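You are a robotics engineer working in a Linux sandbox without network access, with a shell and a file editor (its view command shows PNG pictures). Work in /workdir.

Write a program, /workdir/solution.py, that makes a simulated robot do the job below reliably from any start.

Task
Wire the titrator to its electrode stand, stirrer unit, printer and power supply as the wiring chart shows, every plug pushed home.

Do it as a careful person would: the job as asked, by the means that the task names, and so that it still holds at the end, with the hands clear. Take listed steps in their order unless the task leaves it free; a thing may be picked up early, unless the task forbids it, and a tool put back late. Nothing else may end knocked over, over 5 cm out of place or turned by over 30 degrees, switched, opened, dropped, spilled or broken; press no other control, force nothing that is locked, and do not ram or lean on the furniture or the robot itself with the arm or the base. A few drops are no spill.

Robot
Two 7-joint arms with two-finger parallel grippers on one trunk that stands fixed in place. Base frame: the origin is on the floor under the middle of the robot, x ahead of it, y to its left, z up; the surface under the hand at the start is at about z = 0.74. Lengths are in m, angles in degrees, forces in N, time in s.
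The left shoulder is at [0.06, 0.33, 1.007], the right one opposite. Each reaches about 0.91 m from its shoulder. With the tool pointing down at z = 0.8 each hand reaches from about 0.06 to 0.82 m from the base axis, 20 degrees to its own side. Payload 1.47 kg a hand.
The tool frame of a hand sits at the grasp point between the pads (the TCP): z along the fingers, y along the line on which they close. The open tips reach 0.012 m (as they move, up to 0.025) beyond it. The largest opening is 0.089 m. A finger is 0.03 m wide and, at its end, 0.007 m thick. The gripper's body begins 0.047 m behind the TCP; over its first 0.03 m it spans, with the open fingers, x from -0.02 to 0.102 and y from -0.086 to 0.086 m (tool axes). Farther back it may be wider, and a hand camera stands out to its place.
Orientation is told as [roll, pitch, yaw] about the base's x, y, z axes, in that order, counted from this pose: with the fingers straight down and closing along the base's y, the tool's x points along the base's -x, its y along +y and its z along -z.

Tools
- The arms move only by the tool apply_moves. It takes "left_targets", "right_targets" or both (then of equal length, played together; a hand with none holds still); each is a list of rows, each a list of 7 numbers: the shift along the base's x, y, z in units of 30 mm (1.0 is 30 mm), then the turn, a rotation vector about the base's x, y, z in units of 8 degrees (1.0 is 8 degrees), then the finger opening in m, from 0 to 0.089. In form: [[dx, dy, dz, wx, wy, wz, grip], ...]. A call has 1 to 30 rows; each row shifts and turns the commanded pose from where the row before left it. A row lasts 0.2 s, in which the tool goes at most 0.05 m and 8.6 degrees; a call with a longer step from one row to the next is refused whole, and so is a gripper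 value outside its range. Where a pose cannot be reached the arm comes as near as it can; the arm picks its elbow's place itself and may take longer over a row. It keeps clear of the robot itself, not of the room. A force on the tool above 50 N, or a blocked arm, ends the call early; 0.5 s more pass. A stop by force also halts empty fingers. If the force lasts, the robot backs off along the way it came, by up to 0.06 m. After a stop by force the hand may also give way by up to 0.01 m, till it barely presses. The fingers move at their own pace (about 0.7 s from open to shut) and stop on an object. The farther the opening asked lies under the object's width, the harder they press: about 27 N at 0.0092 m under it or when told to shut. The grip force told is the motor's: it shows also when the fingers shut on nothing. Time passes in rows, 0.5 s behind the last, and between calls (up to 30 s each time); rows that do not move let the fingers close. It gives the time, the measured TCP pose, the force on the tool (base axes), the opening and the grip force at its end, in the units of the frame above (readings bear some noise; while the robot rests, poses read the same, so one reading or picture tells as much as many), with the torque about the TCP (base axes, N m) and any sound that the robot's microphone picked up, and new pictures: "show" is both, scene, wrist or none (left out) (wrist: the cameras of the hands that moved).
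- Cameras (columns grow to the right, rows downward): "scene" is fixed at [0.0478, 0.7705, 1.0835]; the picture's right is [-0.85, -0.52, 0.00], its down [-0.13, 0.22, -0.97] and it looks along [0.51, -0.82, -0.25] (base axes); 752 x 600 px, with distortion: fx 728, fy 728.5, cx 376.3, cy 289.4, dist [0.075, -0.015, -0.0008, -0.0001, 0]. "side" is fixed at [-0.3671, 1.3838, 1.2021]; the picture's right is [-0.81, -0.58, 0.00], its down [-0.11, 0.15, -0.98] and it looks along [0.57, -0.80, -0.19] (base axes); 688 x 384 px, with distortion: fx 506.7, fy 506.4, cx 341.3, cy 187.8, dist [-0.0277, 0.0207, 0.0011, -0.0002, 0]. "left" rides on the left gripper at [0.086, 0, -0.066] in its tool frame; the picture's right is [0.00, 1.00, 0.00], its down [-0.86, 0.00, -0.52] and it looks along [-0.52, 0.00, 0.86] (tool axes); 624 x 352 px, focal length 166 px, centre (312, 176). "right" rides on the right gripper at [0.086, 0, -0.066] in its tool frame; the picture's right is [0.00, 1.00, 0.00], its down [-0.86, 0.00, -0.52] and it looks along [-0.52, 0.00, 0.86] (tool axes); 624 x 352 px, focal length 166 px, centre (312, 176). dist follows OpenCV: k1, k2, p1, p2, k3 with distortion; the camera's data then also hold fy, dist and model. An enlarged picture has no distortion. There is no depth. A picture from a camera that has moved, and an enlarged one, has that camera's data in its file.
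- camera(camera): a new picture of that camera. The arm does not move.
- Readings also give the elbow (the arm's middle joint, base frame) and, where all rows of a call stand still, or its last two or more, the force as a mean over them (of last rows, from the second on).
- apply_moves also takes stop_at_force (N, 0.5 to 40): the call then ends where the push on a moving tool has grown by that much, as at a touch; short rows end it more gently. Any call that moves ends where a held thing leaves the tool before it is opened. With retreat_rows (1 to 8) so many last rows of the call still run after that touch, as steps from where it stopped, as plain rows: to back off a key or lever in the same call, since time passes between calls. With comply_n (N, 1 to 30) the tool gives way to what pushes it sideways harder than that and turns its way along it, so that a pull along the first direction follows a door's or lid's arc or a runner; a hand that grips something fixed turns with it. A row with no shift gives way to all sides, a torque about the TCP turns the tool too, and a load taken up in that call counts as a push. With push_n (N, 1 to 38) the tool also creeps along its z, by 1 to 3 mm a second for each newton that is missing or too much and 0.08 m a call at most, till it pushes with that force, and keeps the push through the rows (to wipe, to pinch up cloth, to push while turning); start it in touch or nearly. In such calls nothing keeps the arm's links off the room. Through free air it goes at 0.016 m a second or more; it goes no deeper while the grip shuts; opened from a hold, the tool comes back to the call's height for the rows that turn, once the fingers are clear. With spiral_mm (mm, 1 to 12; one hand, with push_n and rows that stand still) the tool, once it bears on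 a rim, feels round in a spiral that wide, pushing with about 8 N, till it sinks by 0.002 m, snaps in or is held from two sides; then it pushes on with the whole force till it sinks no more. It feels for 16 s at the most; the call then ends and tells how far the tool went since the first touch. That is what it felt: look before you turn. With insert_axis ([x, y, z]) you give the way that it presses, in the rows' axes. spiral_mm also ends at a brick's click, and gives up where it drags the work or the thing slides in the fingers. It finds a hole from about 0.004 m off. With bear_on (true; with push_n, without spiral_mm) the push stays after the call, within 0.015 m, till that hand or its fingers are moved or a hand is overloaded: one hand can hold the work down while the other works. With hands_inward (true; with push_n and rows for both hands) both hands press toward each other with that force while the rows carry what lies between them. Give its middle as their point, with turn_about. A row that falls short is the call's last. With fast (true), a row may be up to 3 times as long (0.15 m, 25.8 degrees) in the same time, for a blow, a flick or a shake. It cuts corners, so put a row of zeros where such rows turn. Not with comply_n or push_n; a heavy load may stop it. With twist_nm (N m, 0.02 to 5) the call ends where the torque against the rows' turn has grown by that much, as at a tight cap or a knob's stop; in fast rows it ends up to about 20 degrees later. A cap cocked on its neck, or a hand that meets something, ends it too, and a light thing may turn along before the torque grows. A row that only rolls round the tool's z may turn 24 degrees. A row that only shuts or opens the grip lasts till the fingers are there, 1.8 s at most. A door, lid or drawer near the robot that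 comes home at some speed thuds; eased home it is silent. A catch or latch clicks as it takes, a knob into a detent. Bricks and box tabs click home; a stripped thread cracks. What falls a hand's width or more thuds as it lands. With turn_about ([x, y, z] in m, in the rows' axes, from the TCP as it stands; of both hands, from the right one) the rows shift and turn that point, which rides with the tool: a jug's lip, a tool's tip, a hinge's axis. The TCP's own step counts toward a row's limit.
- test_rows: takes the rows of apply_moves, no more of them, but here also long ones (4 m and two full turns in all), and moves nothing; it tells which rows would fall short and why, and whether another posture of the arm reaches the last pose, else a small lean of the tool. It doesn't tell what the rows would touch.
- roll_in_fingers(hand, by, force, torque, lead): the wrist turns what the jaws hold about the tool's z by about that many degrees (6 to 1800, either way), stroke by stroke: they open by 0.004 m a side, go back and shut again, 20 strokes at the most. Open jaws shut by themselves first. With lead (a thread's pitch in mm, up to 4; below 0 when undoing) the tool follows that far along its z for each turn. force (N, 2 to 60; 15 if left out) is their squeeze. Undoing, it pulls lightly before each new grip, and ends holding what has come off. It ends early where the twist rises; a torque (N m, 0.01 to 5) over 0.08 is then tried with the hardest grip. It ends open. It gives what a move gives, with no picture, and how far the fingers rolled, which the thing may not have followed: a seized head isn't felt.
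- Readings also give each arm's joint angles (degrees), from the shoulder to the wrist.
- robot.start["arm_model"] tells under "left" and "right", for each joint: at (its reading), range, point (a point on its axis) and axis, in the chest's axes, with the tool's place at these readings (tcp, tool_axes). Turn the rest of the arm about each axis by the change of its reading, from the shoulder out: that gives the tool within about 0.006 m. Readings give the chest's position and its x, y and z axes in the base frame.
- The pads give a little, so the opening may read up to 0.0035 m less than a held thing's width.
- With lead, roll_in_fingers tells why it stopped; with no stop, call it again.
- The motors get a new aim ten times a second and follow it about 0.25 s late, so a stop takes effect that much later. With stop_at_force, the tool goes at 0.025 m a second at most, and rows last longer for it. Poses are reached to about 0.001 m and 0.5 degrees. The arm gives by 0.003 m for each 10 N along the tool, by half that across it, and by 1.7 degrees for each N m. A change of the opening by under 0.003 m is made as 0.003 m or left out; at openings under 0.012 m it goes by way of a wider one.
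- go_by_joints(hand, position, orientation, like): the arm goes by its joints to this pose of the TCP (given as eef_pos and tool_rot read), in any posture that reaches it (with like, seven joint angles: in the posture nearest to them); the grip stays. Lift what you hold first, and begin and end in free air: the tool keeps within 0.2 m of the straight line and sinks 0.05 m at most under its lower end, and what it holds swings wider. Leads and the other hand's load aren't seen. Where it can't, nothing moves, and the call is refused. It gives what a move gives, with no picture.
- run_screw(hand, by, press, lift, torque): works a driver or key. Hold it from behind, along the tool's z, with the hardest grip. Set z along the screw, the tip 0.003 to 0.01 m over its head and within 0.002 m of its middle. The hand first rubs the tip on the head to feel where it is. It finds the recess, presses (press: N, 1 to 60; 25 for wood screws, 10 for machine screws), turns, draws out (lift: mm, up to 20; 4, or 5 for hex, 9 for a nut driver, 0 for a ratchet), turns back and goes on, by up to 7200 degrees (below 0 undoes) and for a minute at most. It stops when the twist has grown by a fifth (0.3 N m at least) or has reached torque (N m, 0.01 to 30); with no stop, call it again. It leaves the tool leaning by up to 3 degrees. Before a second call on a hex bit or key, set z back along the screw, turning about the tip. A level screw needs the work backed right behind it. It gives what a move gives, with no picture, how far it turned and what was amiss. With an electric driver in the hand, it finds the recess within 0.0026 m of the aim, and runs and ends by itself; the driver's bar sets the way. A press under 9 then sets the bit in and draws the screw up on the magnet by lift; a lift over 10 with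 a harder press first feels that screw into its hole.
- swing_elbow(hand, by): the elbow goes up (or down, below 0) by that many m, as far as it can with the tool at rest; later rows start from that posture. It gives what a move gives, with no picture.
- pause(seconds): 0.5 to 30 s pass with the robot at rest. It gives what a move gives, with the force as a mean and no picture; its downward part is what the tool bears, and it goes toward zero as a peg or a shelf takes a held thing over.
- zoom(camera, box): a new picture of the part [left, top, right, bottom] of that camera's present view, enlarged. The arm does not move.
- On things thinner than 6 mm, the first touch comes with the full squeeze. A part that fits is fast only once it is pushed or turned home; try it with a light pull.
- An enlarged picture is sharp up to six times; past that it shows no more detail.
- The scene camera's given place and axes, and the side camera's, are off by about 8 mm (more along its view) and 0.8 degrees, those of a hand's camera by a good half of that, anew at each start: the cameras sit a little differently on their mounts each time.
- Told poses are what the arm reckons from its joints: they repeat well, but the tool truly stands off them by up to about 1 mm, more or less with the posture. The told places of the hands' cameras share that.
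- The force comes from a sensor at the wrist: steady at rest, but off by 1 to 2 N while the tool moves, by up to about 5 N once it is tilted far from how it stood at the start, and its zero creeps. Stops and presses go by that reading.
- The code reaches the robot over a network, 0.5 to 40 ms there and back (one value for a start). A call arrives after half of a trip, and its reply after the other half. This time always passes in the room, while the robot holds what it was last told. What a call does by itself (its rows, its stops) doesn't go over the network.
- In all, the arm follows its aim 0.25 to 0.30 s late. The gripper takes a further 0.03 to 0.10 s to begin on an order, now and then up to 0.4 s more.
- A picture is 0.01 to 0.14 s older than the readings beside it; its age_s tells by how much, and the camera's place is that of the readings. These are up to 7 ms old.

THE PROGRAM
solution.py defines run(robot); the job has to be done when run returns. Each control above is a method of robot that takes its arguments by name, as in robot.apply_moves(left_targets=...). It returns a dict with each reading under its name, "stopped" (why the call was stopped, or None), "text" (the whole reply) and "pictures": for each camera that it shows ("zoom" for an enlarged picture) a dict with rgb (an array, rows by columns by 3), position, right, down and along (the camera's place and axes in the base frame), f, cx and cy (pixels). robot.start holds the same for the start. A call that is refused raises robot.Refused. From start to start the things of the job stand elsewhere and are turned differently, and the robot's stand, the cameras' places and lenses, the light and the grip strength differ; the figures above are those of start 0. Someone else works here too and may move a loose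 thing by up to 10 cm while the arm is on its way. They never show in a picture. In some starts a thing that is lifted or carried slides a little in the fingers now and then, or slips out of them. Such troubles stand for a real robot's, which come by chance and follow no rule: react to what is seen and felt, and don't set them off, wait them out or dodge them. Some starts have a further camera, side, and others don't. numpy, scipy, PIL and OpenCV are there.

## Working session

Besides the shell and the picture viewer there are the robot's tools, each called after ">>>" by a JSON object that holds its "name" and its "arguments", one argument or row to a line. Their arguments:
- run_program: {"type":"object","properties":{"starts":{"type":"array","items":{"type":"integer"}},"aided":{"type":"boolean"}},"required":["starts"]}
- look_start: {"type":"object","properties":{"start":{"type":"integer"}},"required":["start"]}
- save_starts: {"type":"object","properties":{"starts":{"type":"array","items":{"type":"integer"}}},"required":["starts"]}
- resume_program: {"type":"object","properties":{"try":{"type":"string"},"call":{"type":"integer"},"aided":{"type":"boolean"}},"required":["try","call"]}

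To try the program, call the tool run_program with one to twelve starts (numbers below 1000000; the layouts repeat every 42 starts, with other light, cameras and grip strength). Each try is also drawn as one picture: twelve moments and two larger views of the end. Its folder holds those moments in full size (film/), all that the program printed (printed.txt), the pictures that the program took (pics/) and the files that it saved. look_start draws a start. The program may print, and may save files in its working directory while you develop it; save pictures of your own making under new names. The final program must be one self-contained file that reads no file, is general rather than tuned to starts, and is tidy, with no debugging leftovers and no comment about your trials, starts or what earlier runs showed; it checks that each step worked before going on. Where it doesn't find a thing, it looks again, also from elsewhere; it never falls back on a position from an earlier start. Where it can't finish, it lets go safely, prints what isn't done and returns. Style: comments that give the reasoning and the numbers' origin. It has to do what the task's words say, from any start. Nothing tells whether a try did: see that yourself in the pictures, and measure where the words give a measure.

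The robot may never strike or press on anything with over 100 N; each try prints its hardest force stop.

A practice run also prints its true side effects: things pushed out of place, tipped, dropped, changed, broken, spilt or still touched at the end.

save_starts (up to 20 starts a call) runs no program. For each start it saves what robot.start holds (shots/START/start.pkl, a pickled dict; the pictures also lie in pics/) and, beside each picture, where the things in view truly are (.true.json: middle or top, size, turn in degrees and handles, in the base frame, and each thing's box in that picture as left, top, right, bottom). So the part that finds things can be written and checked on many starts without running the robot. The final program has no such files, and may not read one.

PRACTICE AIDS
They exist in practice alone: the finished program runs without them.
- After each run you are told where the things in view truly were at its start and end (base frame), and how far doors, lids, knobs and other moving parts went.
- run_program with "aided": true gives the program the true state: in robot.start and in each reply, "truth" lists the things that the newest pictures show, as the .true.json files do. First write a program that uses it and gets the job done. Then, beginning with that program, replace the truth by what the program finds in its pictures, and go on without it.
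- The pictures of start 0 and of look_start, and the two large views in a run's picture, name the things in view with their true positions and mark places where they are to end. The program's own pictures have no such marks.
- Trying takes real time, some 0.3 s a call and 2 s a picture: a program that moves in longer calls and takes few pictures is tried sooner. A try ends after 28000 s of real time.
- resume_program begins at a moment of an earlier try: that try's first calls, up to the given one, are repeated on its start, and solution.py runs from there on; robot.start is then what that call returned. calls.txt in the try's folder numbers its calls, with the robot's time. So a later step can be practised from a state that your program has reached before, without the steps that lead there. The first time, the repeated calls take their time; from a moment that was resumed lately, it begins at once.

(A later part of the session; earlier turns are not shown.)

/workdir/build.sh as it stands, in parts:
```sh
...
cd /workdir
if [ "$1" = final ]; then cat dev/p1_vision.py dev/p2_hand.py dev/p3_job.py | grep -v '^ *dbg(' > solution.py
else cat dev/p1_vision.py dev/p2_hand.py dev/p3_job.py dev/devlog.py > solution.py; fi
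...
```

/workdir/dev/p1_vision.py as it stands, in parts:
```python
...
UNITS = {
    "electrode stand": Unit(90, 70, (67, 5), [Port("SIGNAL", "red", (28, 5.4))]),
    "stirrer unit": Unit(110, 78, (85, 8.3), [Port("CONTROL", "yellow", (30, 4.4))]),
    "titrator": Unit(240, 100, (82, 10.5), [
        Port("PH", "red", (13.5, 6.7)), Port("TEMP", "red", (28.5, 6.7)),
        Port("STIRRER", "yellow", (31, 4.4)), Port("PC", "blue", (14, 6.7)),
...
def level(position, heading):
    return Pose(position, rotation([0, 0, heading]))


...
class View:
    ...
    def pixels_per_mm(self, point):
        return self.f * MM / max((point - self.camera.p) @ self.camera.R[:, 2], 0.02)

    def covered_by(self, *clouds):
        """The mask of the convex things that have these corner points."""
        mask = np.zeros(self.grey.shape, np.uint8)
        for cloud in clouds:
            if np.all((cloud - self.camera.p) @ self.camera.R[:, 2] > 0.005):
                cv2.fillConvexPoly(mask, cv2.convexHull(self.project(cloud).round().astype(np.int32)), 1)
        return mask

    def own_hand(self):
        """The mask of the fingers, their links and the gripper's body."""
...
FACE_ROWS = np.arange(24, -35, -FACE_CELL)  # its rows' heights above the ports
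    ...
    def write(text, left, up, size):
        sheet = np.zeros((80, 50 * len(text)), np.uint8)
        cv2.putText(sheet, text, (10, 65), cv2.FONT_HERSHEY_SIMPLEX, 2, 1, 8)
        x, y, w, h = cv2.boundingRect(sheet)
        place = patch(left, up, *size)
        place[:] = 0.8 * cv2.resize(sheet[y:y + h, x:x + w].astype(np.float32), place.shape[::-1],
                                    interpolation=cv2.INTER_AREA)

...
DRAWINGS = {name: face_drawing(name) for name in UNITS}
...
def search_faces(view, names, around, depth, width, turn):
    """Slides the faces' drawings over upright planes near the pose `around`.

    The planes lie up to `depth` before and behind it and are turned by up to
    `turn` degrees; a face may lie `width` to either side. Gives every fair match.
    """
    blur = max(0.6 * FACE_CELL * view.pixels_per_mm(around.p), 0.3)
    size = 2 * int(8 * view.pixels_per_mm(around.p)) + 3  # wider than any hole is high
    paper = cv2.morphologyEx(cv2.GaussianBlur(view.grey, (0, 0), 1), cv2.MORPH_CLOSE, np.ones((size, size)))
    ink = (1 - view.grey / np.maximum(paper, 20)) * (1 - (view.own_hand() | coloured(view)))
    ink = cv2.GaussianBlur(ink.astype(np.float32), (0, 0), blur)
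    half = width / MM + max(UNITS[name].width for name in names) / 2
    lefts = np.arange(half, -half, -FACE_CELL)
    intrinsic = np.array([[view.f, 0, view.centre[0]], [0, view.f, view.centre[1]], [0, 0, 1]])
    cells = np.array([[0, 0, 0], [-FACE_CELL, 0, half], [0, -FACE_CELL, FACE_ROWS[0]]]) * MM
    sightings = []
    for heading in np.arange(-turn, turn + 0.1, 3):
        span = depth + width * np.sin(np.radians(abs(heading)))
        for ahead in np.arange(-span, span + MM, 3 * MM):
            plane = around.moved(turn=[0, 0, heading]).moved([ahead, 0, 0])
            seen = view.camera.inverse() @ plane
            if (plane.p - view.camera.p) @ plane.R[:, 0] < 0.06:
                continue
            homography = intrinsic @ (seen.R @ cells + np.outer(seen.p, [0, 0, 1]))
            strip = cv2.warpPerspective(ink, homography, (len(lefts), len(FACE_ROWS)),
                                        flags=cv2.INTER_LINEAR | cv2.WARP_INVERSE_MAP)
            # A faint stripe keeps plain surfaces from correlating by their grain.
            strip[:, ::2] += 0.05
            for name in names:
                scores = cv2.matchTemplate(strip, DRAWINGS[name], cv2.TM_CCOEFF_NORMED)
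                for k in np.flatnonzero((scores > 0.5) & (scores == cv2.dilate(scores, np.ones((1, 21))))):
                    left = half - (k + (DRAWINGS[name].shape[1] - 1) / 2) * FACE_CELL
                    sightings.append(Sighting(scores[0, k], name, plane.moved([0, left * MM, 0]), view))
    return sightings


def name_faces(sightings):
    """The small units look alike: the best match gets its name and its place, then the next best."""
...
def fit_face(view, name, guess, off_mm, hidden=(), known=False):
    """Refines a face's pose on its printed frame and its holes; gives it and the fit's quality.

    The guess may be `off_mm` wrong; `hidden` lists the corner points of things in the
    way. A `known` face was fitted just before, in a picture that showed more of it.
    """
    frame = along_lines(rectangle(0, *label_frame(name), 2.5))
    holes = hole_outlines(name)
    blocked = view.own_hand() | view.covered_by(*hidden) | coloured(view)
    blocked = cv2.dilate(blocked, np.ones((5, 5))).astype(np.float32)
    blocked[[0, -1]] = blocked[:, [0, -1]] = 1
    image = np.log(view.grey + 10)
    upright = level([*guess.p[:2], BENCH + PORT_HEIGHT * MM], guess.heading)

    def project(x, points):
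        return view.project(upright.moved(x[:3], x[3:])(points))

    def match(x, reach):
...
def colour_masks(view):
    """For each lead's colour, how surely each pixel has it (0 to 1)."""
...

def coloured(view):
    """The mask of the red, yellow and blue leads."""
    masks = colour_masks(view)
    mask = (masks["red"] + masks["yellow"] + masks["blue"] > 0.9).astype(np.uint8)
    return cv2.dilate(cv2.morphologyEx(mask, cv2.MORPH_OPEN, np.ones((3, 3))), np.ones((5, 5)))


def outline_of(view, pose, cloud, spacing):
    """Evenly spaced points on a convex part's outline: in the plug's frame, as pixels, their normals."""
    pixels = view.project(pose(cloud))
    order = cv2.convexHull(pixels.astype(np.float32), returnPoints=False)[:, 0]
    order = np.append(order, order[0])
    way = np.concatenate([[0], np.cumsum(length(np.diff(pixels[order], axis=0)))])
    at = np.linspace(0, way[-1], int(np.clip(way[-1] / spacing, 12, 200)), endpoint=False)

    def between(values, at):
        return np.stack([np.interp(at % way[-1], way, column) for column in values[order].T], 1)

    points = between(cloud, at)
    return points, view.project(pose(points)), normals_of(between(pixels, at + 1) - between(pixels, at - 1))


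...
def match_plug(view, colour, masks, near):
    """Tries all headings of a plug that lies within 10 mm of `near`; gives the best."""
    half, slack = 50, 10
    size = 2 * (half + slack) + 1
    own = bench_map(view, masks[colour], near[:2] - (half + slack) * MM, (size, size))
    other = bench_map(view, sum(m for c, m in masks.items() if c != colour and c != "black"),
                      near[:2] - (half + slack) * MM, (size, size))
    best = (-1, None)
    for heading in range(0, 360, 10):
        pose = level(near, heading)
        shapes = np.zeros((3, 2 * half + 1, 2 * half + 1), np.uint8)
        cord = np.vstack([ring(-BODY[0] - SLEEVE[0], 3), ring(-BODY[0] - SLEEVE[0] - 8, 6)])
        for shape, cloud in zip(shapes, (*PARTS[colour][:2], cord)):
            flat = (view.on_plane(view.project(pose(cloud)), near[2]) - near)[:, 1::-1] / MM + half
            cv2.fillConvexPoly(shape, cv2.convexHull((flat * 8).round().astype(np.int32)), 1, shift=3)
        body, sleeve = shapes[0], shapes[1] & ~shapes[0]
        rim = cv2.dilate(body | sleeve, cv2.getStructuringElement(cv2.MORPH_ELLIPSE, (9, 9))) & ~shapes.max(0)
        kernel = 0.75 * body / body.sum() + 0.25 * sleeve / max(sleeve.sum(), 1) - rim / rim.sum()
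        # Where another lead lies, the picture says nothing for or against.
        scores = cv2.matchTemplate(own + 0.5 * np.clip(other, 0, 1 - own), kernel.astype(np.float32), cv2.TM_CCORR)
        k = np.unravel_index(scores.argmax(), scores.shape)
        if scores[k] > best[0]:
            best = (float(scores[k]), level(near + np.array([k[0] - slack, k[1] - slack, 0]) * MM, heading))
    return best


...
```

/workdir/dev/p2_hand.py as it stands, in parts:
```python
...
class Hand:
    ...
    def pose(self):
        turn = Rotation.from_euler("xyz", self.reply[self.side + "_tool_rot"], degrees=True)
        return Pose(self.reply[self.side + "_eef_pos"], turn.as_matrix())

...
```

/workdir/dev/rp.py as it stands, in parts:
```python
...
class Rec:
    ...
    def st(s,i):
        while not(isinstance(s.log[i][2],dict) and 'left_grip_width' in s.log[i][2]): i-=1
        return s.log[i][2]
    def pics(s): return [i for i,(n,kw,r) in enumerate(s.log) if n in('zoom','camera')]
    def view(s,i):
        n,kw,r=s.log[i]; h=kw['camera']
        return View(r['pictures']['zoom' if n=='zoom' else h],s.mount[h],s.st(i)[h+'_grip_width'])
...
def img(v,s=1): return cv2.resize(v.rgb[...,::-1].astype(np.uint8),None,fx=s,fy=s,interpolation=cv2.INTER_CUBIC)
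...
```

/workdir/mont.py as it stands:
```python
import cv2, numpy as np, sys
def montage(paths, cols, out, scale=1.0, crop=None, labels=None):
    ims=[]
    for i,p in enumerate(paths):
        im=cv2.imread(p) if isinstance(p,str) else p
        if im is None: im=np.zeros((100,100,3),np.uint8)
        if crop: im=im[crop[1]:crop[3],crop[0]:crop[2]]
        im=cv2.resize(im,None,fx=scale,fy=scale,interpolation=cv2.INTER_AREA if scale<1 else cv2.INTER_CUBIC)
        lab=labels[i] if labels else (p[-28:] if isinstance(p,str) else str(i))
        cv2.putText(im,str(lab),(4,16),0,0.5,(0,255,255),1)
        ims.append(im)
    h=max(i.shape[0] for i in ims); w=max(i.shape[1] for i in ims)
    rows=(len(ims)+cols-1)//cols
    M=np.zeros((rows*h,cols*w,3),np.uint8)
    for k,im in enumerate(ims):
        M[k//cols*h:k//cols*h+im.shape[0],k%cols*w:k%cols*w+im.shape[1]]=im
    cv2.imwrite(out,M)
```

View /workdir/v/m1.png

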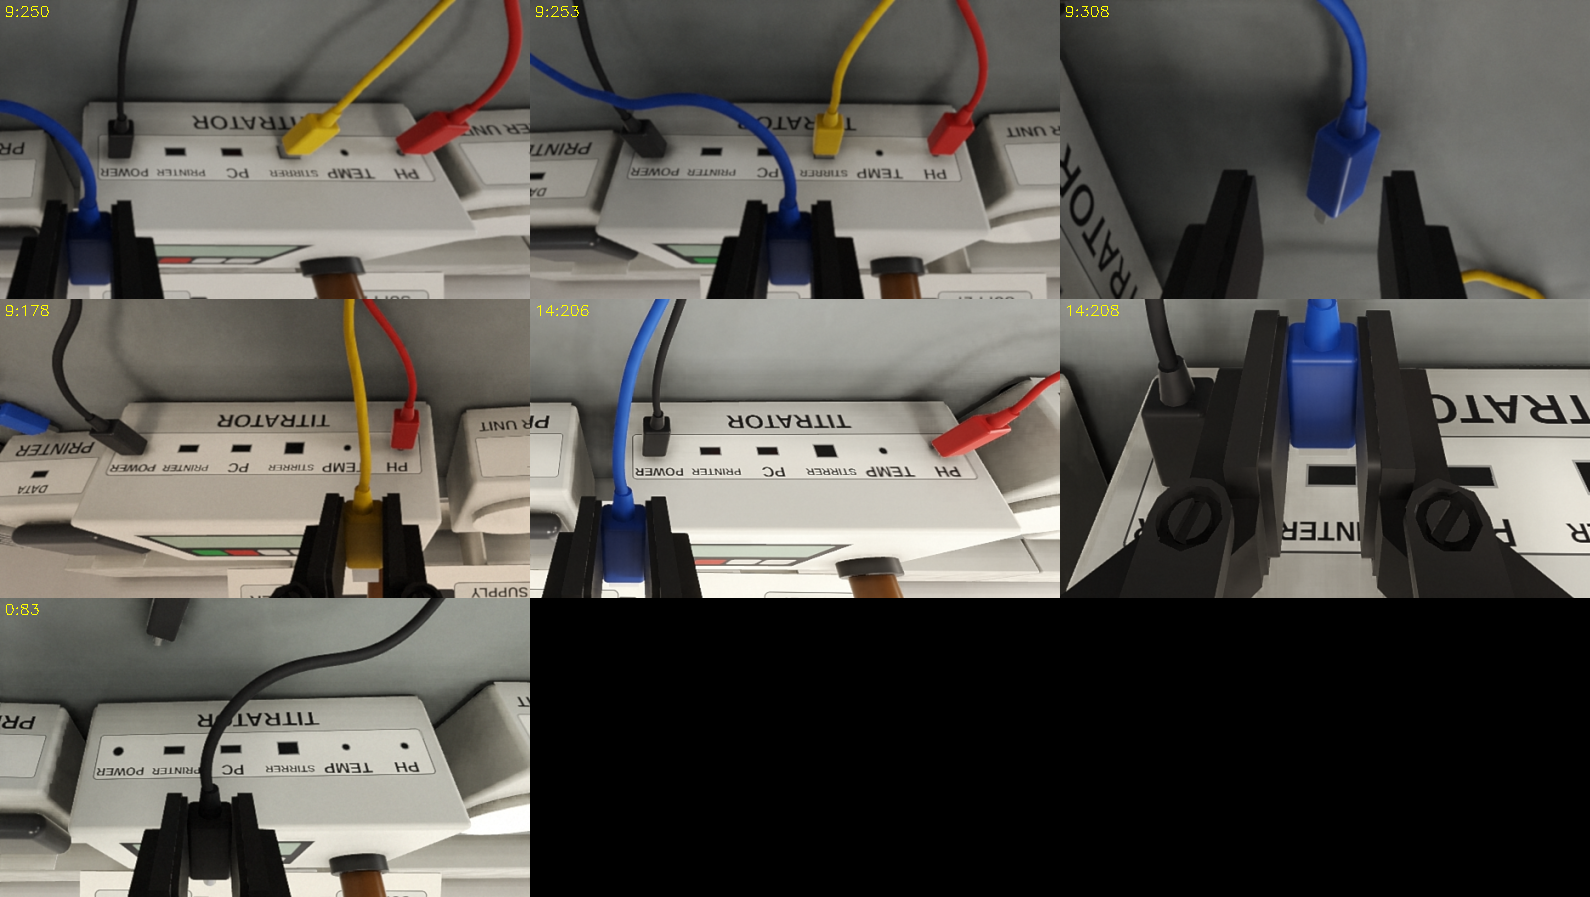

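```bash
cd /workdir && python3 - <<'E'
s=open('dev/p1_vision.py').read()
s=s.replace('''    ink = (1 - view.grey / np.maximum(paper, 20)) * (1 - (view.own_hand() | coloured(view)))
    ink = cv2.GaussianBlur(ink.astype(np.float32), (0, 0), blur)
''','''    shown = 1 - in_the_way(view, around.p)
    ink = (1 - view.grey / np.maximum(paper, 20)) * shown
    layers = cv2.GaussianBlur(np.dstack([ink, shown]).astype(np.float32), (0, 0), blur)
''')
s=s.replace('''            strip = cv2.warpPerspective(ink, homography, (len(lefts), len(FACE_ROWS)),
                                        flags=cv2.INTER_LINEAR | cv2.WARP_INVERSE_MAP)
''','''            strip, free = cv2.split(cv2.warpPerspective(layers, homography, (len(lefts), len(FACE_ROWS)),
                                                        flags=cv2.INTER_LINEAR | cv2.WARP_INVERSE_MAP))
''')
s=s.replace('''                scores = cv2.matchTemplate(strip, DRAWINGS[name], cv2.TM_CCOEFF_NORMED)
''','''                scores = cv2.matchTemplate(strip, DRAWINGS[name], cv2.TM_CCOEFF_NORMED)
                if scores.max() < 0.35:
                    continue
                # Ink that is hidden cannot match: make up for it, for up to 40 % of it.
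                energy = DRAWINGS[name] ** 2
                scores /= np.sqrt(np.maximum(cv2.matchTemplate(free, energy / energy.sum(), cv2.TM_CCORR), 0.6))
''')
s=s.replace('''    blocked = view.own_hand() | view.covered_by(*hidden) | coloured(view)
''','''    blocked = in_the_way(view, guess.p) | view.covered_by(*hidden)
''')
a=s.index('def coloured(view):'); b=s.index('def outline_of')
s=s[:a]+'''def disc(across):
    return cv2.getStructuringElement(cv2.MORPH_ELLIPSE, (int(across) | 1,) * 2)


def in_the_way(view, point):
    """The mask of the hand and the leads, before a face that lies about at that point."""
    masks, scale = colour_masks(view), view.pixels_per_mm(point)
    coloured = (masks["red"] + masks["yellow"] + masks["blue"] > 0.9).astype(np.uint8)
    # Print and holes are black too, but the strokes are thinner than a cord and the holes under 20 mm long.
    black = cv2.morphologyEx((masks["black"] > 0.5).astype(np.uint8), cv2.MORPH_OPEN, disc(max(3 * scale, 3)))
    _, labels, boxes, _ = cv2.connectedComponentsWithStats(black)
    black &= (boxes[:, 2:4].max(1) > 20 * scale)[labels]
    return cv2.dilate(cv2.morphologyEx(coloured, cv2.MORPH_OPEN, disc(3)) | black, disc(5)) | view.own_hand()


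'''+s[b:]
s=s.replace('cv2.getStructuringElement(cv2.MORPH_ELLIPSE, (9, 9))','disc(9)')
open('dev/p1_vision.py','w').write(s)
E
cat > dev/t16.py <<'E'
from rp import *
import re
ims=[]
for run in ('009_start9','009_start14','009_start0'):
    R=Rec(run); L=open(R.run+'/dbg.txt').read()
    S=[]; t=time.time()
    for i in R.pics():
        kw=R.log[i][1]
        if i<19 and kw['box'][2]-kw['box'][0]==312:
            v=R.view(i); out=1 if kw['camera']=='left' else -1; aside=0.3 if len([1 for j in R.pics() if j==i-1]) else 0
            S+=search_faces(v,list(UNITS),level([.57,(.17+aside)*out,.786],0),.16,.25,21)
    N=name_faces(S); print(run,'%.1fs'%(time.time()-t),{n[:3]:(round(float(s.score),2),(s.pose.p[:2]*1e3).round().tolist()) for n,s in N.items()})
    if run=='009_start9': todo=[(250,'titrator'),(251,'titrator'),(253,'titrator')]
    else: todo=[]
    todo+=[(int(i),n) for i,n in re.findall(r'\[(\d+)\] face ([a-z ]+) 0',L)]
    for i,n in todo:
        v=R.view(i); s=name_faces(search_faces(v,[n],N[n].pose,.03,.03,12)).get(n)
        print('  ',i,n[:3],s and ('%.2f %.2f'%(s.score,fit_face(v,n,s.pose,2.5)[1])),end='')
        if n=='titrator' and len(ims)<6: ims.append(img(v)//2+in_the_way(v,N[n].pose.p)[...,None]*np.uint8([0,100,0]))
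    print()
montage(ims,3,'v/m1.png',.7)
E
rm -f v/m1.png; python3 dev/t16.py
```

```text
009_start9 32.0s {'tit': (0.87, [542.0, 106.0]), 'sti': (0.86, [566.0, 302.0]), 'pri': (0.85, [566.0, -101.0]), 'pow': (0.78, [569.0, -229.0]), 'ele': (0.76, [560.0, 427.0])}
   250 tit 0.78 0.90   251 tit 0.80 0.84   253 tit 0.76 0.96   32 ele 0.75 1.00   67 tit 0.91 0.98   104 tit 0.85 0.86   143 pri 0.86 0.94   178 tit 0.85 1.00   214 pow 0.81 0.97   270 sti 0.86 1.00
009_start14 37.4s {'tit': (0.89, [668.0, -2.0]), 'sti': (0.87, [650.0, 201.0]), 'pri': (0.84, [668.0, -204.0]), 'pow': (0.83, [642.0, -327.0]), 'ele': (0.76, [671.0, 329.0])}
   32 tit 0.84 0.99   105 ele 0.77 1.00   143 tit 0.84 1.00   174 pow 0.86 1.00   206 tit 0.87 1.00   238 pri 0.88 1.00
009_start0 37.0s {'tit': (0.87, [667.0, -2.0]), 'sti': (0.85, [658.0, 207.0]), 'pri': (0.85, [654.0, -201.0]), 'pow': (0.8, [627.0, -335.0]), 'ele': (0.71, [668.0, 329.0])}
   35 pri 0.88 0.95   83 tit 0.87 0.99   138 pow 0.86 1.00
```

View /workdir/v/m1.png

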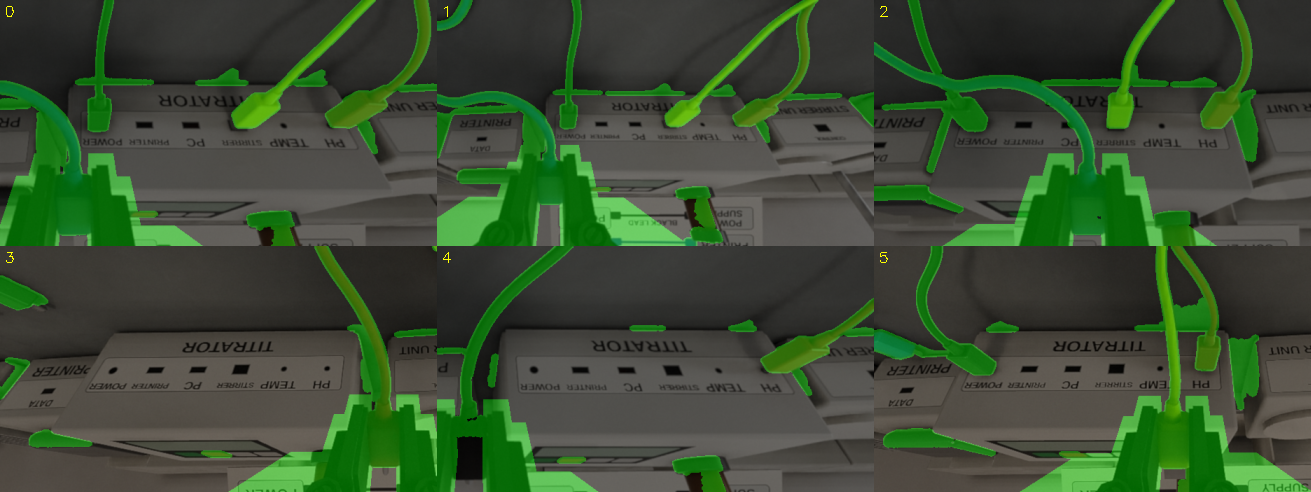

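```bash
cd /workdir && python3 - <<'E'
import sys; sys.path.insert(0,'dev')
from rp import *
import re
for run in ('009_start9','009_start14'):
    R=Rec(run); L=open(R.run+'/dbg.txt').read()
    for i in map(int,re.findall(r'\[(\d+)\] face',L)):
        h=R.log[i][1]['camera']; print(i,h,[np.round(R.st(j)[h+'_force'],1).tolist() for j in (i-3,i-2,i-1,i+1)])
R=Rec('009_start0'); print(R.log[113][2]['stopped']); print(R.log[125][2]['text'][:700])
E
```

```text
32 left [[-0.2, 0.4, 0.9], [-0.1, 0.1, -0.2], [-0.2, -0.2, -0.6], [-0.2, 0.0, -0.2]]
67 left [[0.0, 0.2, 0.2], [0.0, 0.1, 0.0], [-0.2, -0.2, -0.5], [-0.1, 0.1, 0.0]]
104 right [[0.1, 0.2, 0.2], [0.1, 0.1, -0.2], [-0.1, -0.6, -0.2], [-0.1, 0.2, 0.4]]
143 right [[0.1, -0.1, 0.3], [-0.1, 0.0, -0.1], [-0.1, -0.2, -0.3], [-0.2, 0.1, -0.1]]
178 left [[0.0, 0.1, 0.3], [-0.1, 0.3, -0.2], [-0.1, 0.0, -0.2], [-0.1, 0.2, 0.2]]
214 right [[-0.3, 0.1, 0.7], [0.1, 0.2, 0.0], [-0.4, -0.4, -0.2], [0.1, 0.2, 0.0]]
270 left [[-0.1, 0.5, 0.2], [-0.1, 0.4, -0.2], [-0.2, 0.0, -0.5], [-0.3, 0.2, 0.1]]
32 left [[0.3, 0.9, -0.1], [0.4, 0.6, -0.7], [0.5, 0.7, -1.7], [0.3, 0.3, -0.5]]
105 left [[0.4, 1.0, 1.2], [0.6, 0.2, -0.5], [0.8, 0.8, -1.6], [0.2, -0.1, -0.4]]
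143 right [[-0.1, -0.6, -0.1], [0.0, -0.6, -0.3], [0.3, -0.3, -0.1], [-0.3, -0.6, -0.3]]
174 right [[-0.1, -0.5, 1.0], [0.0, -0.5, -0.5], [-0.1, -0.4, 0.0], [-0.1, -0.5, -0.5]]
206 right [[0.1, -0.8, 0.0], [0.1, -0.8, -0.6], [-0.2, -0.6, -0.6], [0.2, -0.1, 0.2]]
238 right [[0.0, -0.7, -0.2], [0.1, -0.5, -0.6], [-0.6, -0.6, -0.6], [0.0, -0.6, -0.2]]
stopped in row 5 (right hand): the held thing left the tool; the commanded pose is now the measured one
time: 206.7
left_eef_pos: [0.3308, 0.5004, 1.0798]
left_tool_rot: [0.1, -0.1, 0.1]
left_force: [0.1, 0.1, 0.2]
left_ft_torque: [-0.01, 0.02, 0.01]
left_grip_width: 0.0303
left_gripper_force: 0.0
left_joint angles: [52.8, -63.0, -45.1, 122.6, -41.2, 106.5, -165.6]
left_elbow: [-0.058, 0.547, 1.173]
right_eef_pos: [0.5765, -0.1249, 0.8537]
right_tool_rot: [0.8, -7.8, -28.3]
right_force: [0.5, -0.5, 0.3]
right_ft_torque: [0.04, 0.03, 0.01]
right_grip_width: 0.0166
right_gripper_force: 26.1
right_joint angles: [140.7, -73.4, -88.1, 105.8, -81.4, 87.2, -84.9]
right_elbow: [0.3101, -0.4669, 1.0919]
right joints allow a turn about the tool's z of: [280.0, -90.0]
chest position: [0.0001, -0.0001, 1.
```

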